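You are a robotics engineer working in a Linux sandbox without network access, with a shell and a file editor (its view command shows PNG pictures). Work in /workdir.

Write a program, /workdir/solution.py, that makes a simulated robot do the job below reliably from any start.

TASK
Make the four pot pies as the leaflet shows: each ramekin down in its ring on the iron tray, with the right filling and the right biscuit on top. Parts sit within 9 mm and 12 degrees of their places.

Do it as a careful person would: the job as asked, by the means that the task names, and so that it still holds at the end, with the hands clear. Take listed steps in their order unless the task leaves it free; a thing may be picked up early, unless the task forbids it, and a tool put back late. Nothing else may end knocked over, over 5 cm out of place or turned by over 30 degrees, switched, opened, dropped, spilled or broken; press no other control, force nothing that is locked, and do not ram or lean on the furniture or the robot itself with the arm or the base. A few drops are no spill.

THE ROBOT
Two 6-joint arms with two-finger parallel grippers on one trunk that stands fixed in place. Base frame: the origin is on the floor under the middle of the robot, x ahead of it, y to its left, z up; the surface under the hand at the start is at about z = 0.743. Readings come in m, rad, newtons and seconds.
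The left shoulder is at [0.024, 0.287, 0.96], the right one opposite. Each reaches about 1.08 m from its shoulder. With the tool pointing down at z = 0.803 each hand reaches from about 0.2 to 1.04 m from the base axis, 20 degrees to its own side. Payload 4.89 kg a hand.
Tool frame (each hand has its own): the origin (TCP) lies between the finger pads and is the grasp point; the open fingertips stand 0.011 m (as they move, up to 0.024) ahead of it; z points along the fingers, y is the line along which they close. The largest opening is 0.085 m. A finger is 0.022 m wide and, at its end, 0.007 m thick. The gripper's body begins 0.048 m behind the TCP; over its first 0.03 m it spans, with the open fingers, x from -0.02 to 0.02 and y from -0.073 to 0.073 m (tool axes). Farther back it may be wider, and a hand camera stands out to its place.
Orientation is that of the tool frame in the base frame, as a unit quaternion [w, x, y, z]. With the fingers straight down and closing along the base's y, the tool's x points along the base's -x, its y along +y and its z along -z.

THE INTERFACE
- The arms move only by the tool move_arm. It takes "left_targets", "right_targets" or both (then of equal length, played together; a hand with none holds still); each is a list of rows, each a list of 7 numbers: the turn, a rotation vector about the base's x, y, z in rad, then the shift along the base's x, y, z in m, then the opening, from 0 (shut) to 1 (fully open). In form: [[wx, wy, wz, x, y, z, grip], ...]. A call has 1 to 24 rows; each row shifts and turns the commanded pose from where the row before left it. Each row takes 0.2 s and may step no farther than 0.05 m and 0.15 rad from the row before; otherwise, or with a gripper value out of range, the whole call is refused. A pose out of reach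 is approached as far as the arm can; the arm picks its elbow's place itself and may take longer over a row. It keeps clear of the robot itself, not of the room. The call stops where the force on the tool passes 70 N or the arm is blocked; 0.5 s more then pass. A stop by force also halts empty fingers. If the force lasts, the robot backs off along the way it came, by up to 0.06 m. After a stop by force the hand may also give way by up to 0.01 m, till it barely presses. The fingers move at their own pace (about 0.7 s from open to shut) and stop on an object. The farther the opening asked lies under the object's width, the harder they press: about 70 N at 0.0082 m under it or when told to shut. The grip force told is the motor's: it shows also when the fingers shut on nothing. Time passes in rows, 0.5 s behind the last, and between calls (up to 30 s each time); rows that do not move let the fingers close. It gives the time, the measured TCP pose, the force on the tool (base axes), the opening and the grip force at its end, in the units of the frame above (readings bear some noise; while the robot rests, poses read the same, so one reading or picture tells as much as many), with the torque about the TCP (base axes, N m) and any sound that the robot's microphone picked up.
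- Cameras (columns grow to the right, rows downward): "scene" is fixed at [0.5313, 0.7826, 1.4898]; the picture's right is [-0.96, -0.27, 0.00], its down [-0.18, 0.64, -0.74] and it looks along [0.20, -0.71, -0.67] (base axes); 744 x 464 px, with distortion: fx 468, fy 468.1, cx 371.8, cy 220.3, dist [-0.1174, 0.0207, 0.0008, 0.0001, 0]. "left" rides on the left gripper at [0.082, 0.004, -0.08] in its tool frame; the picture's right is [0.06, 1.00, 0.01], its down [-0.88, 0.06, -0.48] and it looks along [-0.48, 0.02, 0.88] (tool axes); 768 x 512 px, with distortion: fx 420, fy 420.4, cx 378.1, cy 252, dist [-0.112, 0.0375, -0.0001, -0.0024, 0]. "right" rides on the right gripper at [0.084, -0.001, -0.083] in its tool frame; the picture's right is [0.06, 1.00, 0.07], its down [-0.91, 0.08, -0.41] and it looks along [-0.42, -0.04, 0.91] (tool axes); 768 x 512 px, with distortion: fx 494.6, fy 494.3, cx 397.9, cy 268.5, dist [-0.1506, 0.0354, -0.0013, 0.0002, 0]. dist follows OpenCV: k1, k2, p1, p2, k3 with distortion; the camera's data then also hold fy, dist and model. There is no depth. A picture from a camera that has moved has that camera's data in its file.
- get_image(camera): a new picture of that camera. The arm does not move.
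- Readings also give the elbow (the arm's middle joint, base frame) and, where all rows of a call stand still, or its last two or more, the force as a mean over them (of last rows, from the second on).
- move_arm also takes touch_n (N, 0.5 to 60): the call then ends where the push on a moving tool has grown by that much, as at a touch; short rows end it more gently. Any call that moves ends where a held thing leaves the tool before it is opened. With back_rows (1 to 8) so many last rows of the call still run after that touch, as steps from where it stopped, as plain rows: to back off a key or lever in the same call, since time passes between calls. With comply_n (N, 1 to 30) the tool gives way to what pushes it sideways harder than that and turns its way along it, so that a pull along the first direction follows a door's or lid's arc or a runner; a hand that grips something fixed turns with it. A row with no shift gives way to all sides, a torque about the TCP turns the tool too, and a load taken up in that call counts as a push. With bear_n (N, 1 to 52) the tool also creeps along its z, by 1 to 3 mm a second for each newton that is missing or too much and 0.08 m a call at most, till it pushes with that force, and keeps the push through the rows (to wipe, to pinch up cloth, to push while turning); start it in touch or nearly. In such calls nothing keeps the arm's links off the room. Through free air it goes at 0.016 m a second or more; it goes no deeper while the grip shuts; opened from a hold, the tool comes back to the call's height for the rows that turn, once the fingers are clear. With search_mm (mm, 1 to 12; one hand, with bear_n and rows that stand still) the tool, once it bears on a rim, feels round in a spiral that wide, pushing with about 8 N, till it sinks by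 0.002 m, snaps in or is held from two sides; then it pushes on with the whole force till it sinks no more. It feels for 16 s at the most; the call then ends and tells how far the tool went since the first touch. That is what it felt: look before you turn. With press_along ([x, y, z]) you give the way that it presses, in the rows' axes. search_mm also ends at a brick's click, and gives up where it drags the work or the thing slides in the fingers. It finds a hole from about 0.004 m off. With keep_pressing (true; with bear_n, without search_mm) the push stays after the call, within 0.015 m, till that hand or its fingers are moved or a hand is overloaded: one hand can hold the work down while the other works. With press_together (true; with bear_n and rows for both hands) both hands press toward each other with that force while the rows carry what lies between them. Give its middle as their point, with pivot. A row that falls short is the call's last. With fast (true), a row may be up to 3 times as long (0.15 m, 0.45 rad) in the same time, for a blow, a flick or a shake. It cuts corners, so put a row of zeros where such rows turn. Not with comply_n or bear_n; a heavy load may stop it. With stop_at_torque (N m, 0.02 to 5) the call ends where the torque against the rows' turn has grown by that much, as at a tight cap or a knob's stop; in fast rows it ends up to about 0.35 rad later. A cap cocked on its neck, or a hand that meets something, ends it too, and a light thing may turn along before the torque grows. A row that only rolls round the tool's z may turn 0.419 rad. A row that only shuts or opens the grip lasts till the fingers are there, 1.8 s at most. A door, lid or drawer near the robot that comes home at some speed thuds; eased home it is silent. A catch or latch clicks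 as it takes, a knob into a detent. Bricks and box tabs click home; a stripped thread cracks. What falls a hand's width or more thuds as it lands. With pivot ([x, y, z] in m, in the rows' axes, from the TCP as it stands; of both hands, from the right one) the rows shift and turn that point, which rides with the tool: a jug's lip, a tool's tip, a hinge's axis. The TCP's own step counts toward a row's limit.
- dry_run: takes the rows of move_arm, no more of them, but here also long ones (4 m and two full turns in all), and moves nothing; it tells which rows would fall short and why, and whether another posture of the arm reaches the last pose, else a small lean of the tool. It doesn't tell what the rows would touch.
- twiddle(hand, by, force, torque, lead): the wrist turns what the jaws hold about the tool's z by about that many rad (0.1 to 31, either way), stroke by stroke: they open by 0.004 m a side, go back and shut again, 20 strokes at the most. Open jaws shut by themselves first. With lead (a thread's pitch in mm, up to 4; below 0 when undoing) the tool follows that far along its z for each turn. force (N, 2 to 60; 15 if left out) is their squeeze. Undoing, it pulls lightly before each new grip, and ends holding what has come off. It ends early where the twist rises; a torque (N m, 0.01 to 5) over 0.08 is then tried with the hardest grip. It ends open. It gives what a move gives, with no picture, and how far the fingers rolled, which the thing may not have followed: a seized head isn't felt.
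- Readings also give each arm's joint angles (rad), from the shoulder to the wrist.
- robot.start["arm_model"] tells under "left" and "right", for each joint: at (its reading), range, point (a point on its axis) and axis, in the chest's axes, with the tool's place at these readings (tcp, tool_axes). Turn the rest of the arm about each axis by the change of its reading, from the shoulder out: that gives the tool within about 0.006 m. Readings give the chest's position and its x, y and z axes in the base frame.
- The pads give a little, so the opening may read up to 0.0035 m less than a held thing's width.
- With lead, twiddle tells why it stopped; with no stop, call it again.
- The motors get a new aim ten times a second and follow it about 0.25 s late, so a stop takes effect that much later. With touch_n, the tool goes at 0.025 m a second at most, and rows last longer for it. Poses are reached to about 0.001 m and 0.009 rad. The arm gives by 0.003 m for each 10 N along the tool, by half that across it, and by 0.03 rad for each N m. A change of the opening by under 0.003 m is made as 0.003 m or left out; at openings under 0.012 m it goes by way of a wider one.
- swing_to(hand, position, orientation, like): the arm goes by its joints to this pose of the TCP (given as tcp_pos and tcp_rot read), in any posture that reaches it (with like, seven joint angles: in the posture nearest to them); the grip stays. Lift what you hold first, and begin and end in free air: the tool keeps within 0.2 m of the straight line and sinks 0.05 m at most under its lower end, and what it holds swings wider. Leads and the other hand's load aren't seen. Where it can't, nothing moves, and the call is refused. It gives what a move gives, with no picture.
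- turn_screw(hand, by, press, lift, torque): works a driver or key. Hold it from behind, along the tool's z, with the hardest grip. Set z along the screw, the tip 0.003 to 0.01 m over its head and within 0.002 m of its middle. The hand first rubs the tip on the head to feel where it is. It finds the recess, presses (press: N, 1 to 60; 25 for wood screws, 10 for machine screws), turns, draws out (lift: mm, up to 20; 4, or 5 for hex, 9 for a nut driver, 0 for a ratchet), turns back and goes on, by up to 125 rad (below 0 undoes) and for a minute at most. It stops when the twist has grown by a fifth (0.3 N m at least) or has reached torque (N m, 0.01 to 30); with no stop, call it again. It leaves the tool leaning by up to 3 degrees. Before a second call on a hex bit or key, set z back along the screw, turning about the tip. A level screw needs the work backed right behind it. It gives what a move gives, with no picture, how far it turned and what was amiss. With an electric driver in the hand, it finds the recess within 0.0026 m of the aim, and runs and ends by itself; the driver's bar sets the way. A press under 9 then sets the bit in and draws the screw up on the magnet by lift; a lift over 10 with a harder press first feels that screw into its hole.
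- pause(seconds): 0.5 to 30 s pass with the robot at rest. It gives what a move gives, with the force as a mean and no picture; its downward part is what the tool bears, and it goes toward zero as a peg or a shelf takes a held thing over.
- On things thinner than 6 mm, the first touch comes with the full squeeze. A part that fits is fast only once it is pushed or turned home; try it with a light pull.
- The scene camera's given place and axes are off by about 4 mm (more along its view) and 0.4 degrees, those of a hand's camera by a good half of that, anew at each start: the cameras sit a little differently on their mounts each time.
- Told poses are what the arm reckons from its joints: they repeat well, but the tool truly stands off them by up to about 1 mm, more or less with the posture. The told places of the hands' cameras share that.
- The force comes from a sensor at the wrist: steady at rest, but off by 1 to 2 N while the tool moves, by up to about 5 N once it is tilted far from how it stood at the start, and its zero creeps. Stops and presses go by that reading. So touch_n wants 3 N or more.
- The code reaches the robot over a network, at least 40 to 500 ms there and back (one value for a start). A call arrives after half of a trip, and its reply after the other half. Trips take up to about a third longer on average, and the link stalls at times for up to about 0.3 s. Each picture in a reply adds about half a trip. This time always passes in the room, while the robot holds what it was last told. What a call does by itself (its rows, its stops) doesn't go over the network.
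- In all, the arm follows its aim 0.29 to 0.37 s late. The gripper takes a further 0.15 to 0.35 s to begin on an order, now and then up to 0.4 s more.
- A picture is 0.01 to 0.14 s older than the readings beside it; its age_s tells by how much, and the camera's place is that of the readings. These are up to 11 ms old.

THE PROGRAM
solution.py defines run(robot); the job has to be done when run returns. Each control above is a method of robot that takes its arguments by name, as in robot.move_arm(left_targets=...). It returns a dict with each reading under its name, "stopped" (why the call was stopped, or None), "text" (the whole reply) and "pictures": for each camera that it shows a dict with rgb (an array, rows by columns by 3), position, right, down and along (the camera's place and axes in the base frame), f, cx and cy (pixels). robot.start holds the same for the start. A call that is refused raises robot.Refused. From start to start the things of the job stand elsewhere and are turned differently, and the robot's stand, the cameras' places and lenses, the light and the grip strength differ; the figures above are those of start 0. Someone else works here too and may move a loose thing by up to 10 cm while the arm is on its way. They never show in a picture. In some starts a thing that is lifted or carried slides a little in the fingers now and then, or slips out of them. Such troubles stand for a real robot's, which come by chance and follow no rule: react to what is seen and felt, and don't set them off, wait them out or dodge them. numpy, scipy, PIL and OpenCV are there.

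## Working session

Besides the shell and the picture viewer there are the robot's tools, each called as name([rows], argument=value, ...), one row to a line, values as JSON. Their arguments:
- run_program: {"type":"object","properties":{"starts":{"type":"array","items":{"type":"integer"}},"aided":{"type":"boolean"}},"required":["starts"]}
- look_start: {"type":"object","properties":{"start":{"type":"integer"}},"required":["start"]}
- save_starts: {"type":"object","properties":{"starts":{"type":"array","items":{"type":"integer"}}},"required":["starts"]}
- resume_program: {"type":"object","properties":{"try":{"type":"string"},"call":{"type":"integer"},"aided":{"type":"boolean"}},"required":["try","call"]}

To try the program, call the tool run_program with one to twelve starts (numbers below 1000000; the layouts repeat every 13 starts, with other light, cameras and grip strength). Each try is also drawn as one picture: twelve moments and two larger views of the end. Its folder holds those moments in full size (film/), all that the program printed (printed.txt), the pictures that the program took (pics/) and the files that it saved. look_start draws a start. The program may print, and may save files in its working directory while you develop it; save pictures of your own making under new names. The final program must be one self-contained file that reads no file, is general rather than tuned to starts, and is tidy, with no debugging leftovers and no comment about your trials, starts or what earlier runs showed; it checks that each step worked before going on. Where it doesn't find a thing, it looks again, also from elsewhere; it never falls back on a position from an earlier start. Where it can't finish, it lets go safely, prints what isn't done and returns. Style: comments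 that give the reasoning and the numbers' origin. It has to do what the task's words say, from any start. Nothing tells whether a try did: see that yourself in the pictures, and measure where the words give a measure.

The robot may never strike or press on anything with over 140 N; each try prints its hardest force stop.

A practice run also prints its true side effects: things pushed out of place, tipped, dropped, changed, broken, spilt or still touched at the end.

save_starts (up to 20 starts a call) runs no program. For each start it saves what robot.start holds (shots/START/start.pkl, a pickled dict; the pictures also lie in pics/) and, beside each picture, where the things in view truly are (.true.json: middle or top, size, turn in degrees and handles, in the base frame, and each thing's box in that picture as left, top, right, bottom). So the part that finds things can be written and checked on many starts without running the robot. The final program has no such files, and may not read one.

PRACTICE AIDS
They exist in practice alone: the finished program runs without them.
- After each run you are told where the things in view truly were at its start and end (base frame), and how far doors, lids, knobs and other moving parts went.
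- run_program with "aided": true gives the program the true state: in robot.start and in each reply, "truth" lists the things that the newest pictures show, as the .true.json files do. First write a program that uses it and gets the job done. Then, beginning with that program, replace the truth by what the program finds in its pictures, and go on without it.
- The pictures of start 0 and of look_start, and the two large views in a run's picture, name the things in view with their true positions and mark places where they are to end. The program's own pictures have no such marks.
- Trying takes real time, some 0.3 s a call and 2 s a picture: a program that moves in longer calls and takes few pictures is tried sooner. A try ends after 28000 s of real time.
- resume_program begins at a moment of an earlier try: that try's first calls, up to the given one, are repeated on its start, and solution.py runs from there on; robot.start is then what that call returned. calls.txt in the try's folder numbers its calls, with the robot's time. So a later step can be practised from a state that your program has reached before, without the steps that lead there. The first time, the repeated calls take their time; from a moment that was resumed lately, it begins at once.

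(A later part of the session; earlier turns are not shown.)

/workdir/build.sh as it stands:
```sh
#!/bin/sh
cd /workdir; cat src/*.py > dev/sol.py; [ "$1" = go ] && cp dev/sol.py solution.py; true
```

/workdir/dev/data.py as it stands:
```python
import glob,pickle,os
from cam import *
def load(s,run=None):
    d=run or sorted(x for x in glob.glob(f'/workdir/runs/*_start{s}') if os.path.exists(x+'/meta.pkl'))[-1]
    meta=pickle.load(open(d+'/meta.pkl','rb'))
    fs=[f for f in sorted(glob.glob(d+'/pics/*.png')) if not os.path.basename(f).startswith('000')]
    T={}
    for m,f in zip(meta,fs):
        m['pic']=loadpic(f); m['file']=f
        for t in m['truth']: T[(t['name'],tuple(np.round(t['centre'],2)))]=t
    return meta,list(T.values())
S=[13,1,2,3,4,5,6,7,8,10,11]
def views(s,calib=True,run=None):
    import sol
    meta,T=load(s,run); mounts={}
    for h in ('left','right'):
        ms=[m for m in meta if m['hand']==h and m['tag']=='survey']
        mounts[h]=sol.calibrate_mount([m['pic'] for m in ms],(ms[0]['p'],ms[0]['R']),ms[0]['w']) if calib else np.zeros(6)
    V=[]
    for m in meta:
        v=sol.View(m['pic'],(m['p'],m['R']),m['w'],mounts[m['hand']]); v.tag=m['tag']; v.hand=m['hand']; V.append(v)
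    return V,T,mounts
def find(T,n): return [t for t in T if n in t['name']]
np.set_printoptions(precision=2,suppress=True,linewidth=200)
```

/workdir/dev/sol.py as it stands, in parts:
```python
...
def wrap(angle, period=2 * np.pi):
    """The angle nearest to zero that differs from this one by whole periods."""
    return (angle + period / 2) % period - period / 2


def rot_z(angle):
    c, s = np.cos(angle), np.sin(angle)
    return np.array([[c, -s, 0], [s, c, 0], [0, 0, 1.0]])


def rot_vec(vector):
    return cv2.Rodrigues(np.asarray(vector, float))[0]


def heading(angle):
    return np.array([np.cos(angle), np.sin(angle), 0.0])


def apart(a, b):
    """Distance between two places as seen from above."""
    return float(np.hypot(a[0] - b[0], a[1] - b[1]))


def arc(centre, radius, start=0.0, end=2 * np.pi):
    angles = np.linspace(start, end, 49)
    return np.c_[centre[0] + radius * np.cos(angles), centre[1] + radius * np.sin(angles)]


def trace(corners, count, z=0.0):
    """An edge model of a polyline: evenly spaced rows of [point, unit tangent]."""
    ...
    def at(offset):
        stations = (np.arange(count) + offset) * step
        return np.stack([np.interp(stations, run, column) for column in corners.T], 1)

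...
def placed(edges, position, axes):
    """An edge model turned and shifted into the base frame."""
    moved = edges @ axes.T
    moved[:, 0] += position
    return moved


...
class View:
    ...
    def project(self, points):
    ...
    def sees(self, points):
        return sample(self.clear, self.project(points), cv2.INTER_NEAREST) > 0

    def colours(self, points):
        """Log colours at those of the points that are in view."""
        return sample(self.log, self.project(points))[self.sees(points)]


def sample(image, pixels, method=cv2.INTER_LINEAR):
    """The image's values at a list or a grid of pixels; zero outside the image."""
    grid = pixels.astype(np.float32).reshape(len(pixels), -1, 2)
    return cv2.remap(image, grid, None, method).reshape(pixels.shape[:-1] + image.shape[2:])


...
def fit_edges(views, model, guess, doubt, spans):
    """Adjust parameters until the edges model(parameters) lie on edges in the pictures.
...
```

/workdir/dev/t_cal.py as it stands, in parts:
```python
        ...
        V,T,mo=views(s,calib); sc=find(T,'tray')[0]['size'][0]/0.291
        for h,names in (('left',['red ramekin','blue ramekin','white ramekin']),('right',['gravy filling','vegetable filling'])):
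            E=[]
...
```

View /workdir/view/a.png

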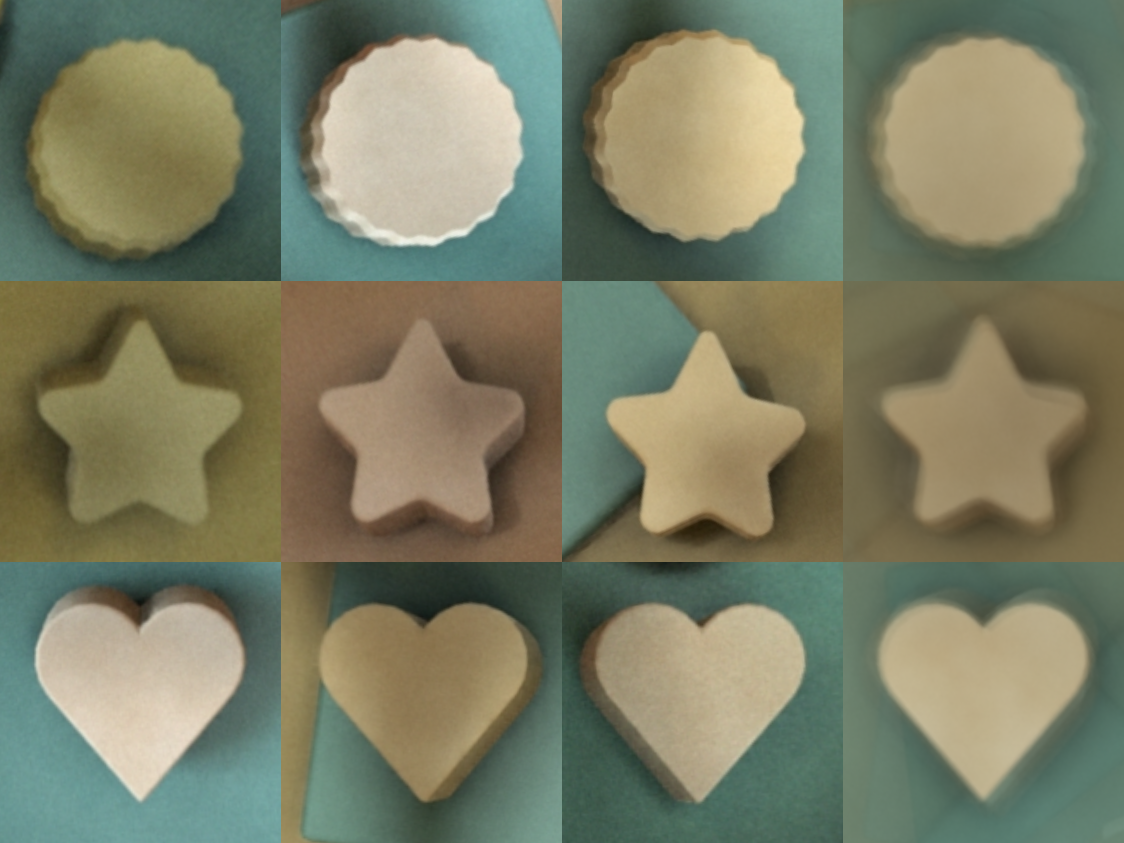

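```bash
cd /workdir; cat > src/20_kit.py <<'E'


# ---------------------------------------------------------------- the kit

# Sizes are those of the kit with 74 mm ramekins, measured in hand camera pictures.
# A kit is larger or smaller as a whole; its scale is taken from the tray.

def heart_outline():
    """Two lobes and a point along -y, about the middle of the smallest circle round it."""
    right = np.r_[[[0.0, -0.0283]], arc((0.0115, 0.0073), 0.0148, -0.71, 2.46)]
    return np.r_[right, right[-2::-1] * [-1, 1]]


def star_outline():
    """Five rounded points, one of them along +y."""
    notch = 0.0163 * heading(0.3 * np.pi)[:2]
    point = np.r_[[notch], arc((0.0, 0.025), 0.003, 0.47, np.pi - 0.47)]
    return np.concatenate([point @ rot_z(0.4 * np.pi * k)[:2, :2].T for k in range(5)] + [[notch]])


class Shape:
    """What all parts of one sort have in common."""

    def __init__(self, outlines, radius, height, rounding, period=None):
        """rounding is how far the visible edge lies under the top; period is the turn after
        which the part looks the same again, None if it is round."""
        self.edges = np.concatenate([trace(outline, 70, -rounding) for outline in outlines])
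        self.radius, self.height, self.period = radius, height, period


RAMEKIN = Shape([arc((0, 0), 0.0369), arc((0, 0), 0.0338)], 0.0371, 0.0413, 0.0006)
FILLING = Shape([arc((0, 0), 0.02725)], 0.0275, 0.0273, 0.0013)
ROUND = Shape([arc((0, 0), 0.0261)], 0.0268, 0.0186, 0.0003)
HEART = Shape([heart_outline()], 0.0284, 0.0186, 0.0003, 2 * np.pi)
STAR = Shape([star_outline()], 0.028, 0.0186, 0.0003, 0.4 * np.pi)
SHAPES = {"white ramekin": RAMEKIN, "red ramekin": RAMEKIN, "blue ramekin": RAMEKIN,
          "gravy filling": FILLING, "vegetable filling": FILLING,
          "round biscuit": ROUND, "heart biscuit": HEART, "star biscuit": STAR}

RAMEKIN_FLOOR = 0.005
TRAY_FLOOR = 0.005
BOARD_THICKNESS = 0.008
# Ring middles in the tray's axes (x through the handles), as the leaflet shows them from
# above: back left, back right, front left, front right.
RINGS = np.array([[x, y, TRAY_FLOOR] for y in (0.0496, -0.0496) for x in (-0.0523, 0.0523)])
TRAY_HALF = np.array([0.1126, 0.1049])


def tray_edges():
    """The outline of the plate, halfway up its side, and of the two handle bars."""
    corner = 0.0306
    plate = np.concatenate([arc((TRAY_HALF - corner) * signs, corner, k * np.pi / 2, (k + 1) * np.pi / 2)
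                            for k, signs in enumerate([(1, 1), (-1, 1), (-1, -1), (1, -1)])])
    bars = [trace([[x, -0.025], [x, 0.025]], 6, 0.0205) for x in (-0.1455, -0.1385, 0.1385, 0.1455)]
    return np.concatenate([trace(np.r_[plate, plate[:1]], 140, 0.0024)] + bars)


TRAY_EDGES = tray_edges()


@dataclass(eq=False)
class Tray:
    foot: np.ndarray  # middle of its underside, so foot[2] is the table's height
    yaw: float
    scale: float

    def ring(self, index):
        return self.foot + rot_z(self.yaw) @ RINGS[index] * self.scale


@dataclass(eq=False)
class Part:
    shape: Shape
    scale: float
    top: np.ndarray  # middle of its top face or rim
    yaw: float = 0.0
    lean: np.ndarray = field(default_factory=lambda: np.zeros(2))  # turn about the base's x and y
    name: str = None
    support: float = 0.0  # share of its outline that the pictures bear out

    @property
    def axes(self):
        return rot_vec([*self.lean, 0.0]) @ rot_z(self.yaw)

    @property
    def radius(self):
        return self.shape.radius * self.scale

    @property
    def height(self):
        return self.shape.height * self.scale

    @property
    def slant(self):
        return float(np.linalg.norm(self.lean))

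    def edges(self):
        return placed(self.shape.edges * [[self.scale], [1]], self.top, self.axes)

    def disc(self, inner, outer, depth=0.0):
        """Points spread over a ring between two shares of the radius, at a depth under the top."""
        flat = np.concatenate([arc((0, 0), share * self.radius, share) for share in np.linspace(inner, outer, 12)])
        return self.top + np.c_[flat, np.full(len(flat), -depth)] @ self.axes.T


# ---------------------------------------------------------------- finding the kit

# The table in front of the robot, as far as the arms can work on it or touch things on it.
WORK_AREA = np.array([[0.5, -0.8], [1.2, 0.8]])
ROUGH_TABLE_Z = 0.743  # from the robot's data sheet, good to a centimetre or so
CELL = 0.00125  # of the top views: about one pixel of a picture taken from survey height


def ground_grid(area, z, cell):
    x, y = np.meshgrid(*[np.arange(low, high, cell) for low, high in np.transpose(area)], indexing="ij")
    return np.stack([x, y, np.full_like(x, z)], -1)


def top_view(view, grid):
    """The picture's log colours on a regular grid of points, and where these are in view."""
    coarse = 8  # projecting every eighth point and interpolating is as exact and much faster
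    rows, columns = (np.arange(-1, n // coarse + 2) * coarse + (coarse - 1) / 2 for n in grid.shape[:2])
    points = (grid[0, 0] + rows[:, None, None] * (grid[1, 0] - grid[0, 0])
              + columns[:, None] * (grid[0, 1] - grid[0, 0]))
    pixels = cv2.resize(view.project(points).astype(np.float32), None, fx=coarse, fy=coarse)
    pixels = pixels[coarse:coarse + grid.shape[0], coarse:coarse + grid.shape[1]]
    return sample(view.log, pixels), sample(view.clear, pixels, cv2.INTER_NEAREST)


def peaks(score, floor, spacing, most):
    """Indices of the highest local maxima of a map that lie above floor."""
    tops = np.argwhere((score == ndimage.maximum_filter(score, spacing)) & (score > floor))
    return sorted(map(tuple, tops), key=lambda index: -score[index])[:most]


def edge_field(views, grid):
    """Edge directions on a level plane, averaged over the views.

    Directions are kept as doubled angles, so that dark-to-light and light-to-dark agree, and
    strength saturates, so that a pale biscuit on pale wood counts like anything else. Edges
    that lie at another height fall on other cells in each view and average out.
    """
    total = np.zeros(grid.shape[:2] + (2,), np.float32)
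    count = np.zeros(grid.shape[:2], np.float32)
    for view in views:
        image, seen = top_view(view, grid)
        seen = cv2.erode(seen, None) > 0
        if not seen.any():
            continue
        gx, gy = cv2.Sobel(image, -1, 0, 1)[seen], cv2.Sobel(image, -1, 1, 0)[seen]
        xx, yy, xy = (gx * gx).sum(1), (gy * gy).sum(1), (gx * gy).sum(1)
        grain = 4 * np.median(xx + yy) + 0.005
        total[seen] += np.c_[xx - yy, 2 * xy] / (xx + yy + grain)[:, None]
        count += seen
    return total / np.maximum(count, 1)[..., None]


def outline_score(directions, edges):
    """For each cell, how well an outline centred there runs along the edges (at most 1)."""
    cells = np.round(edges[:, 0, :2] / CELL).astype(int)
    half = np.abs(cells).max() + 2
    tx, ty = edges[:, 1, 0], edges[:, 1, 1]
    kernel = np.zeros((2 * half + 1, 2 * half + 1, 2), np.float32)
    np.add.at(kernel, tuple(cells.T + half), np.c_[ty * ty - tx * tx, -2 * tx * ty] / len(edges))
    kernel = cv2.GaussianBlur(kernel, (0, 0), 0.6)
    return sum(cv2.filter2D(directions[..., k], -1, kernel[..., k], borderType=cv2.BORDER_CONSTANT)
               for k in range(2))


def fit_part(views, part, spans=(0.002, 0.0015, 0.001, 0.001)):
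    """The part moved so that its outline lies on the pictures' edges."""
    def posed(x):
        return replace(part, top=x[:3], yaw=x[3], lean=x[4:])

    doubt = [0.005, 0.005, 0.003, 0.2 if part.shape.period else 1e-6, 0.05, 0.05]
    x, support, in_view = fit_edges(views, lambda x: posed(x).edges(),
                                    [*part.top, part.yaw, *part.lean], doubt, spans)
    return replace(posed(x), support=support if in_view > 0.5 else 0.0)


def name_part(views, part):
    """Tell a part by its outline and colours; None if the colours fit no part of that outline.

    Colours are compared only within the part, in each picture by itself, which cancels both the
    light and the camera's cast.
    """
    votes = []
    for view in views:
        face = view.colours(part.disc(0.1, 0.8 if part.shape.period is None else 0.45))
        if len(face) < 200:
            continue
        if part.shape is RAMEKIN:  # all are white inside
            rim = view.colours(part.disc(0.94, 0.965))
            red, _, blue = np.median(rim, 0) - np.median(face, 0) if len(rim) else np.zeros(3)
            votes.append("red" if red - blue > 0.42 else "blue" if red - blue < -0.25 else "white")
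            continue
        red, green, blue = (face - np.percentile(face, 30, axis=0)).T
        hue = red - green - np.median(red - green)
        peas, carrots, chicken = np.mean(hue < -0.2), np.mean(hue > 0.25), np.mean(green > 0.35)
        votes.append("vegetable" if carrots > 0.05 and peas > 0.03 and chicken < 0.2 else
                     "gravy" if peas > 0.1 and chicken > 0.1 else
                     "plain" if peas + carrots < 0.04 else "other")
    colour = max(votes, key=votes.count, default="other")
    if part.shape is RAMEKIN:
        return f"{colour} ramekin" if votes else None
    if colour == "plain":
        return {HEART: "heart biscuit", STAR: "star biscuit"}.get(part.shape, "round biscuit")
    return f"{colour} filling" if colour != "other" and part.shape.period is None else None


def find_parts(views, shapes, scale, area, floors):
    """All parts of these shapes that stand in the area on one of these heights, best first."""
    found = []
    fields = {}
    for shape, floor in itertools.product(shapes, floors):
        z = floor + shape.height * scale
        if z not in fields:
            grid = ground_grid(area, z, CELL)
            fields[z] = grid, edge_field(views, grid)
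        grid, directions = fields[z]
        # Steps of 8 degrees leave a point of the star at most 2 mm off.
        yaws = np.arange(0, shape.period, np.radians(8)) if shape.period else [0.0]
        score, best_yaw = np.zeros((2,) + grid.shape[:2])
        for yaw in yaws:
            turned = outline_score(directions, Part(shape, scale, np.zeros(3), yaw).edges())
            best_yaw[turned > score] = yaw
            score = np.maximum(score, turned)
        for index in peaks(score, max(0.25, 0.5 * score.max()), 15, 10):
            part = Part(shape, scale, grid[index], best_yaw[index])
            facing = [view for view in views if view.sees(part.edges()[:, 0]).mean() > 0.6]
            facing = sorted(facing, key=lambda view: apart(view.position, part.top))[:8]
            if len(facing) >= min(2, len(views)):
                part = fit_part(facing, part)
                part.name = name_part(facing, part) if part.support > 0.65 else None
                if SHAPES.get(part.name) is shape:
                    found.append(part)
    parts = []
    for part in sorted(found, key=lambda part: -part.support):
        if not any(same_place(part, other) for other in parts):
            parts.append(part)
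    return parts


def same_place(a, b):
    """Whether two sightings must be of one thing. Food and a ramekin can share a place."""
    return (a.shape is RAMEKIN) == (b.shape is RAMEKIN) and apart(a.top, b.top) < 1.2 * a.radius


def fit_tray(views, tray, spans, size_doubt=1e-6):
    """The tray moved onto the pictures' edges, and the share of its outline they bear out."""
    def model(x):
        return placed(TRAY_EDGES * [[x[4]], [1]], x[:3], rot_z(x[3]))

    x, support, in_view = fit_edges(views, model, [*tray.foot, tray.yaw, tray.scale],
                                    [0.02, 0.02, 0.2 * size_doubt, 0.2, size_doubt], spans)
    return Tray(x[:3], x[3], x[4]), support if in_view > 0.25 else 0.0


def find_tray(views):
    """The tray is a dark patch on a lighter ground whose outline fits; None if there is none."""
    cell = 0.005
    grid = ground_grid(WORK_AREA, ROUGH_TABLE_Z, cell)
    tops = [top_view(view, grid) for view in views]
    count = sum(seen.astype(float) for _, seen in tops)
    light = sum(image.max(2) * seen for image, seen in tops) / np.maximum(count, 1)
    light[count == 0] = np.median(light[count > 0])
    darker = ndimage.gaussian_filter(light, 0.14 / cell) - ndimage.gaussian_filter(light, 0.06 / cell)
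    for index in peaks(darker, 0.1, 20, 4):
        facing = sorted((view for view in views if view.sees(grid[index] + TRAY_EDGES[:, 0]).mean() > 0.5),
                        key=lambda view: apart(view.position, grid[index]))
        if len(facing) < 2:
            continue
        rough, _ = max((fit_tray(facing[:3], Tray(grid[index], yaw, 1.03), [0.03, 0.02, 0.01, 0.005, 0.002], 0.05)
                        for yaw in np.radians(np.arange(0, 180, 22.5))), key=lambda fit: fit[1])
        tray, support = fit_tray(facing, rough, [0.005, 0.003, 0.002, 0.002], 0.05)
        if support > 0.6:
            return tray
    return None
E
./build.sh; cd dev; cat > t_find.py <<'E'
from data import *
from sol import *
import time,sys
E={}
for s in (list(map(int,sys.argv[1:])) or S):
    V,T,mo=views(s); t=find(T,'tray')[0]; sc=t['size'][0]/0.291; z0=find(T,'board')[0]['foot_top_z'][0]
    Vs=[v for v in V if v.tag=='survey']; t0=time.time()
    tr=find_tray(Vs); t1=time.time()
    P=find_parts(Vs,[RAMEKIN,FILLING,ROUND,HEART,STAR],tr.scale,WORK_AREA,[tr.foot[2],tr.foot[2]+.008]); t2=time.time()
    print(s,'tray',((tr.foot-[*t['centre'][:2],z0])*1000).round(1),round(np.degrees(wrap(tr.yaw-np.radians(t['yaw']),np.pi)),1),round(tr.scale/sc,4),'n',len(P),'minsup',round(min(p.support for p in P),2),'t',round(t1-t0,1),round(t2-t1,1))
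    def err(p,t):
        c=p.top+p.axes@[0,{HEART:-.003,STAR:.0024}.get(p.shape,0)*sc,-p.height/2]
        return [*(c-t['centre'])*1000,np.degrees(wrap(p.yaw-np.radians(t['yaw']),p.shape.period)) if p.shape.period else 0,np.degrees(p.slant)-t['tilt'],p.support]
    used=set()
    for t in T:
        if t['name'] not in SHAPES: continue
        m=[p for p in P if apart(p.top,t['centre'])<.012 and p.name==t['name']]
        if not m: print('   MISS',t['name'],t['centre']); continue
        used.add(m[0]); E.setdefault(t['name'],[]).append(err(m[0],t))
    for p in P:
        if p not in used: print('   EXTRA',p.name,p.top.round(3).tolist(),round(p.support,2))
    for v in V:
        if v.tag in SHAPES:
            t=min(find(T,v.tag),key=lambda t:np.linalg.norm(t['centre']-v.tool[0])); c=np.array(t['centre'][:2])
            Q=[p for p in find_parts([v],[SHAPES[v.tag]],tr.scale,[c-.14,c+.14],[tr.foot[2],tr.foot[2]+.008])]
            m=[p for p in Q if p.name==v.tag and apart(p.top,c)<.012]
            if not m: print('   HOVER MISS',v.tag,[(p.name,round(apart(p.top,c),3)) for p in Q])
            else: E.setdefault('H '+v.tag,[]).append(err(m[0],t))
            for p in Q:
                if not any(apart(p.top,u['centre'])<.012 for u in find(T,p.name)): print('   HOVER EXTRA',p.name,p.top.round(3).tolist(),round(p.support,2))
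for k in sorted(E):
    a=np.array(E[k]); print(f'{k:20}',a.mean(0).round(1)[:5],'sd',a.std(0).round(1)[:5],'max',np.abs(a).max(0).round(1)[:5],'sup',a[:,5].min().round(2))
E
python3 t_find.py
```

```text
13 tray [-1.3 -0.5 -0.5] 0.6 0.9958 n 15 minsup 0.66 t 0.2 9.7
   MISS gravy filling [0.85, -0.381, 0.765]
   MISS gravy filling [0.956, -0.309, 0.765]
   EXTRA round biscuit [0.838, 0.439, 0.762] 0.73
   EXTRA round biscuit [0.852, -0.383, 0.773] 0.72
   EXTRA round biscuit [0.96, -0.309, 0.772] 0.69
   EXTRA round biscuit [0.722, 0.261, 0.761] 0.68
   EXTRA white ramekin [0.855, 0.072, 0.791] 0.66
   HOVER EXTRA round biscuit [0.961, -0.311, 0.775] 0.74
   HOVER EXTRA round biscuit [0.862, -0.388, 0.76] 0.69
   HOVER MISS gravy filling []
1 tray [-1.2 -0.2  1.6] 0.2 0.9952 n 11 minsup 0.71 t 0.2 9.8
   MISS gravy filling [0.678, -0.153, 0.76]
   MISS gravy filling [0.827, -0.279, 0.76]
   EXTRA round biscuit [0.679, -0.153, 0.77] 0.71
   HOVER MISS gravy filling [('vegetable filling', 0.092)]
2 tray [-1.6  0.2  5.3] 0.4 0.9868 n 13 minsup 0.66 t 0.2 9.4
   MISS gravy filling [0.771, -0.428, 0.754]
   MISS gravy filling [0.667, -0.334, 0.754]
   EXTRA round biscuit [0.771, -0.428, 0.763] 0.78
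   EXTRA round biscuit [1.05, 0.157, 0.765] 0.68
   EXTRA round biscuit [0.693, 0.28, 0.762] 0.66
   HOVER MISS gravy filling []
   HOVER EXTRA round biscuit [0.769, -0.426, 0.77] 0.83
3 tray [-0.6 -0.5  0.3] 0.3 0.9986 n 14 minsup 0.68 t 0.2 9.3
   MISS gravy filling [1.019, -0.2, 0.75]
   MISS gravy filling [0.93, -0.147, 0.757]
   EXTRA round biscuit [1.017, -0.2, 0.762] 0.88
   EXTRA round biscuit [0.93, -0.149, 0.768] 0.83
   EXTRA round biscuit [0.879, 0.474, 0.755] 0.69
   EXTRA round biscuit [0.869, 0.336, 0.763] 0.68
   HOVER EXTRA round biscuit [0.933, -0.149, 0.766] 0.71
   HOVER MISS gravy filling [('gravy filling', 0.092)]
   HOVER EXTRA gravy filling [1.005, -0.2, 0.76] 0.71
4 tray [-0.4 -0.7 -0.6] -0.3 0.9991 n 12 minsup 0.74 t 0.2 9.8
   MISS gravy filling [0.786, -0.174, 0.764]
   MISS gravy filling [0.946, -0.281, 0.764]
   EXTRA heart biscuit [1.151, 0.298, 0.761] 0.76
   EXTRA round biscuit [0.946, -0.281, 0.773] 0.74
   HOVER EXTRA round biscuit [0.95, -0.283, 0.77] 0.73
   HOVER EXTRA round biscuit [0.787, -0.174, 0.764] 0.69
   HOVER MISS gravy filling []
5 tray [-0.4 -0.1  1.6] 0.5 0.9947 n 13 minsup 0.66 t 0.2 9.9
   MISS gravy filling [0.751, -0.301, 0.754]
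   MISS gravy filling [0.882, -0.314, 0.754]
   EXTRA round biscuit [0.895, 0.503, 0.765] 0.66
   EXTRA round biscuit [0.754, -0.303, 0.762] 0.66
   EXTRA round biscuit [0.884, -0.313, 0.763] 0.66
   HOVER MISS gravy filling [('vegetable filling', 0.102)]
6 tray [ 0.7 -1.6  1.8] -0.1 0.9948 n 14 minsup 0.66 t 0.2 9.5
   MISS gravy filling [0.877, -0.161, 0.771]
   MISS gravy filling [0.662, -0.129, 0.771]
   EXTRA round biscuit [0.779, 0.559, 0.77] 0.7
   EXTRA round biscuit [0.88, -0.163, 0.779] 0.7
   EXTRA round biscuit [0.888, 0.413, 0.77] 0.69
   EXTRA round biscuit [0.669, 0.412, 0.771] 0.66
   HOVER EXTRA round biscuit [0.878, -0.161, 0.783] 0.74
   HOVER MISS gravy filling [('vegetable filling', 0.123)]
7 tray [0.8 0.4 1.6] -0.2 0.9979 n 13 minsup 0.66 t 0.2 9.2
   MISS gravy filling [0.772, -0.17, 0.762]
   MISS gravy filling [0.809, -0.347, 0.762]
   EXTRA round biscuit [0.813, -0.348, 0.77] 0.73
   EXTRA round biscuit [0.776, -0.169, 0.771] 0.68
   EXTRA round biscuit [0.795, 0.455, 0.77] 0.66
   HOVER MISS gravy filling [('vegetable filling', 0.092)]
   HOVER EXTRA round biscuit [0.809, -0.348, 0.773] 0.7
8 tray [ 0.4 -1.4  0. ] 0.1 0.9984 n 14 minsup 0.67 t 0.2 10.0
   MISS gravy filling [0.809, -0.298, 0.754]
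   MISS gravy filling [0.93, -0.283, 0.754]
   EXTRA heart biscuit [1.138, -0.207, 0.75] 0.78
   EXTRA round biscuit [0.825, 0.363, 0.752] 0.7
   EXTRA round biscuit [0.685, 0.254, 0.751] 0.68
   EXTRA round biscuit [0.669, 0.388, 0.753] 0.67
   HOVER EXTRA white ramekin [0.835, 0.1, 0.779] 0.76
   HOVER EXTRA white ramekin [0.75, 0.076, 0.778] 0.76
   HOVER EXTRA round biscuit [0.938, -0.286, 0.76] 0.67
   HOVER MISS gravy filling []
10 tray [ 1.5  0.4 -1.2] -0.3 1.0011 n 14 minsup 0.67 t 0.2 9.4
   MISS gravy filling [0.866, -0.113, 0.753]
   MISS gravy filling [0.981, -0.238, 0.753]
   EXTRA round biscuit [0.779, 0.527, 0.757] 0.74
   EXTRA round biscuit [0.869, 0.387, 0.756] 0.69
   EXTRA round biscuit [0.71, 0.4, 0.752] 0.69
   EXTRA round biscuit [0.867, -0.115, 0.761] 0.67
   HOVER MISS gravy filling []
   HOVER EXTRA round biscuit [0.987, -0.244, 0.759] 0.8
11 tray [ 0.3  0.3 -1. ] -0.0 0.9983 n 15 minsup 0.65 t 0.2 9.5
   MISS gravy filling [0.805, -0.064, 0.754]
   MISS gravy filling [1.02, -0.311, 0.746]
   EXTRA round biscuit [1.019, -0.311, 0.758] 0.87
   EXTRA round biscuit [0.901, 0.631, 0.75] 0.7
   EXTRA round biscuit [0.906, 0.382, 0.751] 0.69
   EXTRA round biscuit [0.708, 0.513, 0.757] 0.68
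   EXTRA round biscuit [0.808, -0.065, 0.758] 0.65
   HOVER MISS gravy filling []
   HOVER EXTRA round biscuit [1.095, -0.063, 0.75] 0.71
H blue ramekin       [-0.2 -0.2  0.4  0.   0.4] sd [0.6 0.5 0.8 0.  0.2] max [1.2 0.7 2.1 0.  0.6] sup 0.98
H heart biscuit      [ 0.4 -0.1 -1.6 -0.1  0.7] sd [0.6 0.8 0.8 0.4 0.5] max [1.1 1.7 2.9 0.8 1.8] sup 0.93
H red ramekin        [-0.5  0.   0.7  0.   0.3] sd [0.7 0.6 1.  0.  0.3] max [2.1 1.  2.4 0.  1. ] sup 0.96
H round biscuit      [-1.5 -0.3  0.5  0.   1.3] sd [1.7 0.8 3.  0.  1.2] max [3.3 1.9 6.6 0.  4.4] sup 0.9
H star biscuit       [-3.6  2.3  1.2 -0.3  1.2] sd [1.6 2.3 1.4 0.5 2.1] max [5.8 6.3 3.3 1.2 5. ] sup 0.86
H vegetable filling  [-0.2 -0.   0.3  0.   1.4] sd [0.7 0.7 1.4 0.  0.6] max [1.5 1.5 2.7 0.  2.3] sup 0.96
H white ramekin      [ 0.1 -0.7  0.1  0.   0.9] sd [0.8 0.4 1.1 0.  0.6] max [1.8 1.3 2.9 0.  2.8] sup 0.75
blue ramekin         [ 0.1 -0.3 -0.6  0.   0.8] sd [0.9 0.8 0.7 0.  0.4] max [2.  1.9 1.7 0.  1.5] sup 0.78
heart biscuit        [-0.2 -0.4 -0.7  0.1  0.8] sd [0.9 0.9 1.  0.4 0.4] max [2.2 2.2 2.2 0.6 1.5] sup 0.87
red ramekin          [-0.  -0.1 -0.2  0.   1. ] sd [1.  0.7 1.  0.  1. ] max [1.8 1.6 1.9 0.  3.9] sup 0.75
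round biscuit        [-0.1 -0.4 -2.3  0.   2.9] sd [0.8 0.8 1.3 0.  0.7] max [2.2 1.7 4.7 0.  4. ] sup 0.82
star biscuit         [-2.7  2.  -1.6 -0.3  0.4] sd [2.4 2.5 0.8 0.4 0.7] max [5.9 5.7 2.8 1.  1.3] sup 0.94
vegetable filling    [-0.1 -0.2 -0.4  0.   0.8] sd [1.  0.9 1.  0.  0.6] max [2.7 1.8 3.  0.  2.6] sup 0.84
white ramekin        [-0.1 -0.7 -0.1  0.   0.6] sd [0.8 0.9 1.6 0.  0.5] max [1.7 2.  5.5 0.  2.2] sup 0.75
```

```bash
cd /workdir && ls && cat build.sh && cat src/00_head.py src/10_camera.py
```

```text
build.sh
dev
pics
runs
shots
solution.py
src
start0
view
#!/bin/sh
cd /workdir; cat src/*.py > dev/sol.py; [ "$1" = go ] && cp dev/sol.py solution.py; true
"""Make the four pot pies that the leaflet shows."""
import itertools
from dataclasses import dataclass, field, replace

import cv2
import numpy as np
from scipy import ndimage
from scipy.spatial.transform import Rotation


# ---------------------------------------------------------------- geometry

UP = np.array([0.0, 0.0, 1.0])


def wrap(angle, period=2 * np.pi):
    """The angle nearest to zero that differs from this one by whole periods."""
    return (angle + period / 2) % period - period / 2


def rot_z(angle):
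    c, s = np.cos(angle), np.sin(angle)
    return np.array([[c, -s, 0], [s, c, 0], [0, 0, 1.0]])


def rot_vec(vector):
    return cv2.Rodrigues(np.asarray(vector, float))[0]


def heading(angle):
    return np.array([np.cos(angle), np.sin(angle), 0.0])


def apart(a, b):
    """Distance between two places as seen from above."""
    return float(np.hypot(a[0] - b[0], a[1] - b[1]))


def arc(centre, radius, start=0.0, end=2 * np.pi):
    angles = np.linspace(start, end, 49)
    return np.c_[centre[0] + radius * np.cos(angles), centre[1] + radius * np.sin(angles)]


def trace(corners, count, z=0.0):
    """An edge model of a polyline: evenly spaced rows of [point, unit tangent]."""
    corners = np.asarray(corners, float)
    if corners.shape[1] == 2:
        corners = np.c_[corners, np.full(len(corners), z)]
    run = np.r_[0, np.cumsum(np.linalg.norm(np.diff(corners, axis=0), axis=1))]
    step = run[-1] / count

    def at(offset):
        stations = (np.arange(count) + offset) * step
        return np.stack([np.interp(stations, run, column) for column in corners.T], 1)

    tangents = at(0.8) - at(0.2)
    return np.stack([at(0.5), tangents / np.linalg.norm(tangents, axis=1, keepdims=True)], 1)


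def placed(edges, position, axes):
    """An edge model turned and shifted into the base frame."""
    moved = edges @ axes.T
    moved[:, 0] += position
    return moved


# ---------------------------------------------------------------- the gripper's shape

MAX_OPENING = 0.085
PAD_HALF_WIDTH = 0.011
PAD_THICKNESS = 0.007


def tip_ahead(opening):
    """How far the fingertips stand ahead of the TCP.

    The fingers swing on 57 mm links, so they advance on a circle as they shut:
    from 10.4 mm when open to 24 mm, as the data sheet says and touching a table confirms.
    """
    sideways = 0.0376 - (MAX_OPENING - opening) / 2
    return np.sqrt(0.05715 ** 2 - sideways ** 2) - 0.0326


def finger_boxes(opening):
    """Corners (tool frame) of boxes round each finger's pad, back and knuckle."""
    inner, tip = opening / 2, tip_ahead(opening)
    spans = [(PAD_HALF_WIDTH, 0.0, PAD_THICKNESS, 0.0, 0.038),
             (0.009, 0.0, 0.015, 0.005, 0.04),
             (0.02, -0.002, 0.034, 0.037, 0.056),
             (0.02, -0.016, 0.034, 0.052, 0.07)]
    return [np.array(list(itertools.product((-x, x), (side * (inner + y0), side * (inner + y1)),
                                            (tip - z0, tip - z1))))
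            for side in (-1, 1) for x, y0, y1, z0, z1 in spans]


def pad_edges(opening):
    """The straight edges of both pads that the hand camera sees against the background.

    Measured in hand camera pictures: the rubber stands 0.55 mm inside the told opening, a pad
    is 6.4 mm thick, and the outline crosses its rounded corner 2.8 mm short of the tip.
    """
    far, near, tip = -0.0101, 0.0116, tip_ahead(opening) + 0.00035
    corner_x, corner_z = 0.0112, tip - 0.0028
    edges = []
    for side in (-1, 1):
        inner = side * (opening / 2 - 0.00055)
        outer = inner + side * 0.0064
        edges += [trace([[0.006, inner, tip], [-0.006, inner, tip]], 8),
                  trace([[far, inner, tip - 0.005], [far, inner, tip - 0.028]], 14),
                  trace([[near, outer, tip - 0.004], [near, outer, tip - 0.007]], 3),
                  trace([[corner_x, inner + side * 0.001, corner_z],
                         [corner_x, outer - side * 0.001, corner_z]], 8)]
    return np.concatenate(edges)


# ---------------------------------------------------------------- pictures

class View:
    """A picture together with its camera."""

    def __init__(self, picture, tool=None, opening=None, mount=np.zeros(6)):
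        """tool is the (position, axes) of the hand that carries the camera, and mount the
        camera's error on that hand: a shift and a rotation vector in tool axes."""
        self.rgb = np.asarray(picture["rgb"])
        self.position = np.array(picture["position"], float)
        self.axes = np.array([picture["right"], picture["down"], picture["along"]], float)
        self.focal = np.array([picture["f"], picture.get("fy", picture["f"])])
        self.centre = np.array([picture["cx"], picture["cy"]])
        self.distortion = np.array(picture.get("dist", np.zeros(5)), float)
        self.tool, self.opening = tool, opening
        # In logarithms an edge is as strong in shadow as in light, whatever the colour cast.
        # The 12 grey levels keep the grain in black areas from counting.
        self.log = np.log(cv2.GaussianBlur(self.rgb.astype(np.float32), (0, 0), 0.9) + 12)
        self.clear = np.zeros(self.rgb.shape[:2], np.uint8)
        self.clear[3:-3, 3:-3] = 1
        if tool is not None:
            self.position += tool[1] @ mount[:3]
            self.axes = self.axes @ rot_vec(tool[1] @ mount[3:]).T
        if opening is not None:
            for box in finger_boxes(opening):
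                self.hide(tool[0] + box @ tool[1].T)

    def hide(self, points):
        """Stop trusting the pixels that a convex body covers."""
        hull = cv2.convexHull(self.project(points).round().astype(np.int32))
        cv2.fillConvexPoly(self.clear, hull, 0)
        cv2.polylines(self.clear, [hull], True, 0, 7)

    def project(self, points):
        local = (np.asarray(points) - self.position) @ self.axes.T
        flat = local[..., :2] / np.maximum(local[..., 2:], 1e-3)
        x, y = np.moveaxis(np.clip(flat, -10, 10), -1, 0)
        k1, k2, p1, p2, k3 = self.distortion
        r2 = np.minimum(x * x + y * y, 2.2)  # the lens formula holds only out to the corners
        gain = 1 + r2 * (k1 + r2 * (k2 + r2 * k3))
        bent = np.stack([x * gain + 2 * p1 * x * y + p2 * (r2 + 2 * x * x),
                         y * gain + p1 * (r2 + 2 * y * y) + 2 * p2 * x * y], -1)
        return bent * self.focal + self.centre

    def sees(self, points):
        return sample(self.clear, self.project(points), cv2.INTER_NEAREST) > 0

    def colours(self, points):
        """Log colours at those of the points that are in view."""
        return sample(self.log, self.project(points))[self.sees(points)]


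def sample(image, pixels, method=cv2.INTER_LINEAR):
    """The image's values at a list or a grid of pixels; zero outside the image."""
    grid = pixels.astype(np.float32).reshape(len(pixels), -1, 2)
    return cv2.remap(image, grid, None, method).reshape(pixels.shape[:-1] + image.shape[2:])


def nearest_edges(view, edges, span):
    """Look up to span metres to either side of each model edge for an edge in the picture.

    Gives the pixels found, the normals along which they were sought, which model edges
    are in view, and which of these found an edge.
    """
    pixels = view.project(edges[:, 0])
    along = view.project(edges[:, 0] + 1e-4 * edges[:, 1]) - pixels
    along /= np.linalg.norm(along, axis=1, keepdims=True) + 1e-12
    normals = along[:, ::-1] * [1, -1]
    distance = np.median(np.linalg.norm(edges[:, 0] - view.position, axis=1))
    reach = max(2, int(round(span * view.focal[0] / distance)))
    steps = np.arange(-reach - 2, reach + 3)
    lines = pixels[:, None] + steps[:, None] * normals[:, None]
    # Back from logarithms here, which would shift a blurred edge towards its dark side.
    profile = np.exp(sum(sample(view.log, lines + k * along[:, None]) for k in (-1.5, 0, 1.5)) / 3)
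    profile /= profile.mean(1, keepdims=True)
    slope = np.linalg.norm(profile[:, 2:] - profile[:, :-2], axis=2)
    before, here, after = slope[:, :-2], slope[:, 1:-1], slope[:, 2:]
    clear = sample(view.clear, lines, cv2.INTER_NEAREST)[:, 2:-2] > 0
    # Grain and wood figure give slopes up to about 0.025. The root lets a faint edge
    # close by win over a strong one farther off.
    peak = (here >= before) & (here > after) & (here > 0.03) & clear
    merit = peak * np.sqrt(here) * np.exp(-(steps[2:-2] / reach) ** 2)
    best = (np.arange(len(edges)), merit.argmax(1))
    bend = np.minimum(before[best] - 2 * here[best] + after[best], -1e-6)
    offset = steps[2:-2][best[1]] + np.clip((before[best] - after[best]) / (2 * bend), -1, 1)
    in_view = clear[:, reach]
    return pixels + offset[:, None] * normals, normals, in_view, in_view & peak[best]


def fit_edges(views, model, guess, doubt, spans):
    """Adjust parameters until the edges model(parameters) lie on edges in the pictures.

    doubt is how far each parameter may plausibly be from its guess, spans the shrinking
    search widths. Gives the parameters, the share of the edges in view that found support
    and the share of all edges that is in view.
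    """
    guess, doubt = np.array(guess, float), np.array(doubt, float)
    change = np.zeros(len(guess))  # in units of doubt
    for span in spans:
        matches = [nearest_edges(view, model(guess + change * doubt), span) for view in views]
        found = np.concatenate([match[3] for match in matches])

        def misses(trial):
            points = model(guess + trial * doubt)[:, 0]
            return np.concatenate([((view.project(points) - match[0]) * match[1]).sum(1)
                                   for view, match in zip(views, matches)])[found]

        miss = misses(change)
        if len(miss) < 8:
            return guess, 0.0, 0.0
        slopes = np.stack([misses(change + 0.01 * axis) - miss for axis in np.eye(len(guess))], 1) / 0.01
        for _ in range(4):
            # Cauchy weights: edges that belong to something else lose their say.
            weights = 1 / (1 + (miss / max(0.8, 1.5 * np.median(np.abs(miss)))) ** 2)
            step = np.linalg.solve((slopes.T * weights) @ slopes + np.eye(len(guess)),
                                   -(slopes.T * weights) @ miss - change)
            change, miss = change + step, miss + slopes @ step
    in_view = np.concatenate([match[2] for match in matches])
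    return guess + change * doubt, (np.abs(miss) < 1.5).sum() / in_view.sum(), in_view.mean()


def calibrate_mount(pictures, tool, opening):
    """A hand camera's error on its mount, from where it sees its own finger pads.

    The pictures share one opening; tool is the hand's pose for the first of them. Their
    per-pixel upper quartile keeps the dark fingers sharp and blurs the rest to a bright ground.
    """
    blend = np.percentile([picture["rgb"] for picture in pictures], 75, axis=0)
    view = View({**pictures[0], "rgb": blend})
    eye = tool[1].T @ (view.position - tool[0])
    pads = pad_edges(opening)

    def model(mount):  # moving the camera looks the same as moving the pads the other way
        back = rot_vec(-mount[3:])
        return placed(placed(pads, eye - back @ (eye + mount[:3]), back), *tool)

    # The data sheet gives about 2.5 mm and 0.25 degrees. That is enough to mistake one
    # edge of a pad for another, hence several first guesses.
    fits = [fit_edges([view], model, [x, y, 0, 0, 0, 0], [0.004] * 3 + [0.006] * 3,
                      [0.004, 0.003, 0.002, 0.001, 0.001])
            for x, y in itertools.product((0, -0.004, 0.004), repeat=2)]
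    mount, support, _ = max(fits, key=lambda fit: fit[1])
    return mount if support > 0.75 else None
```

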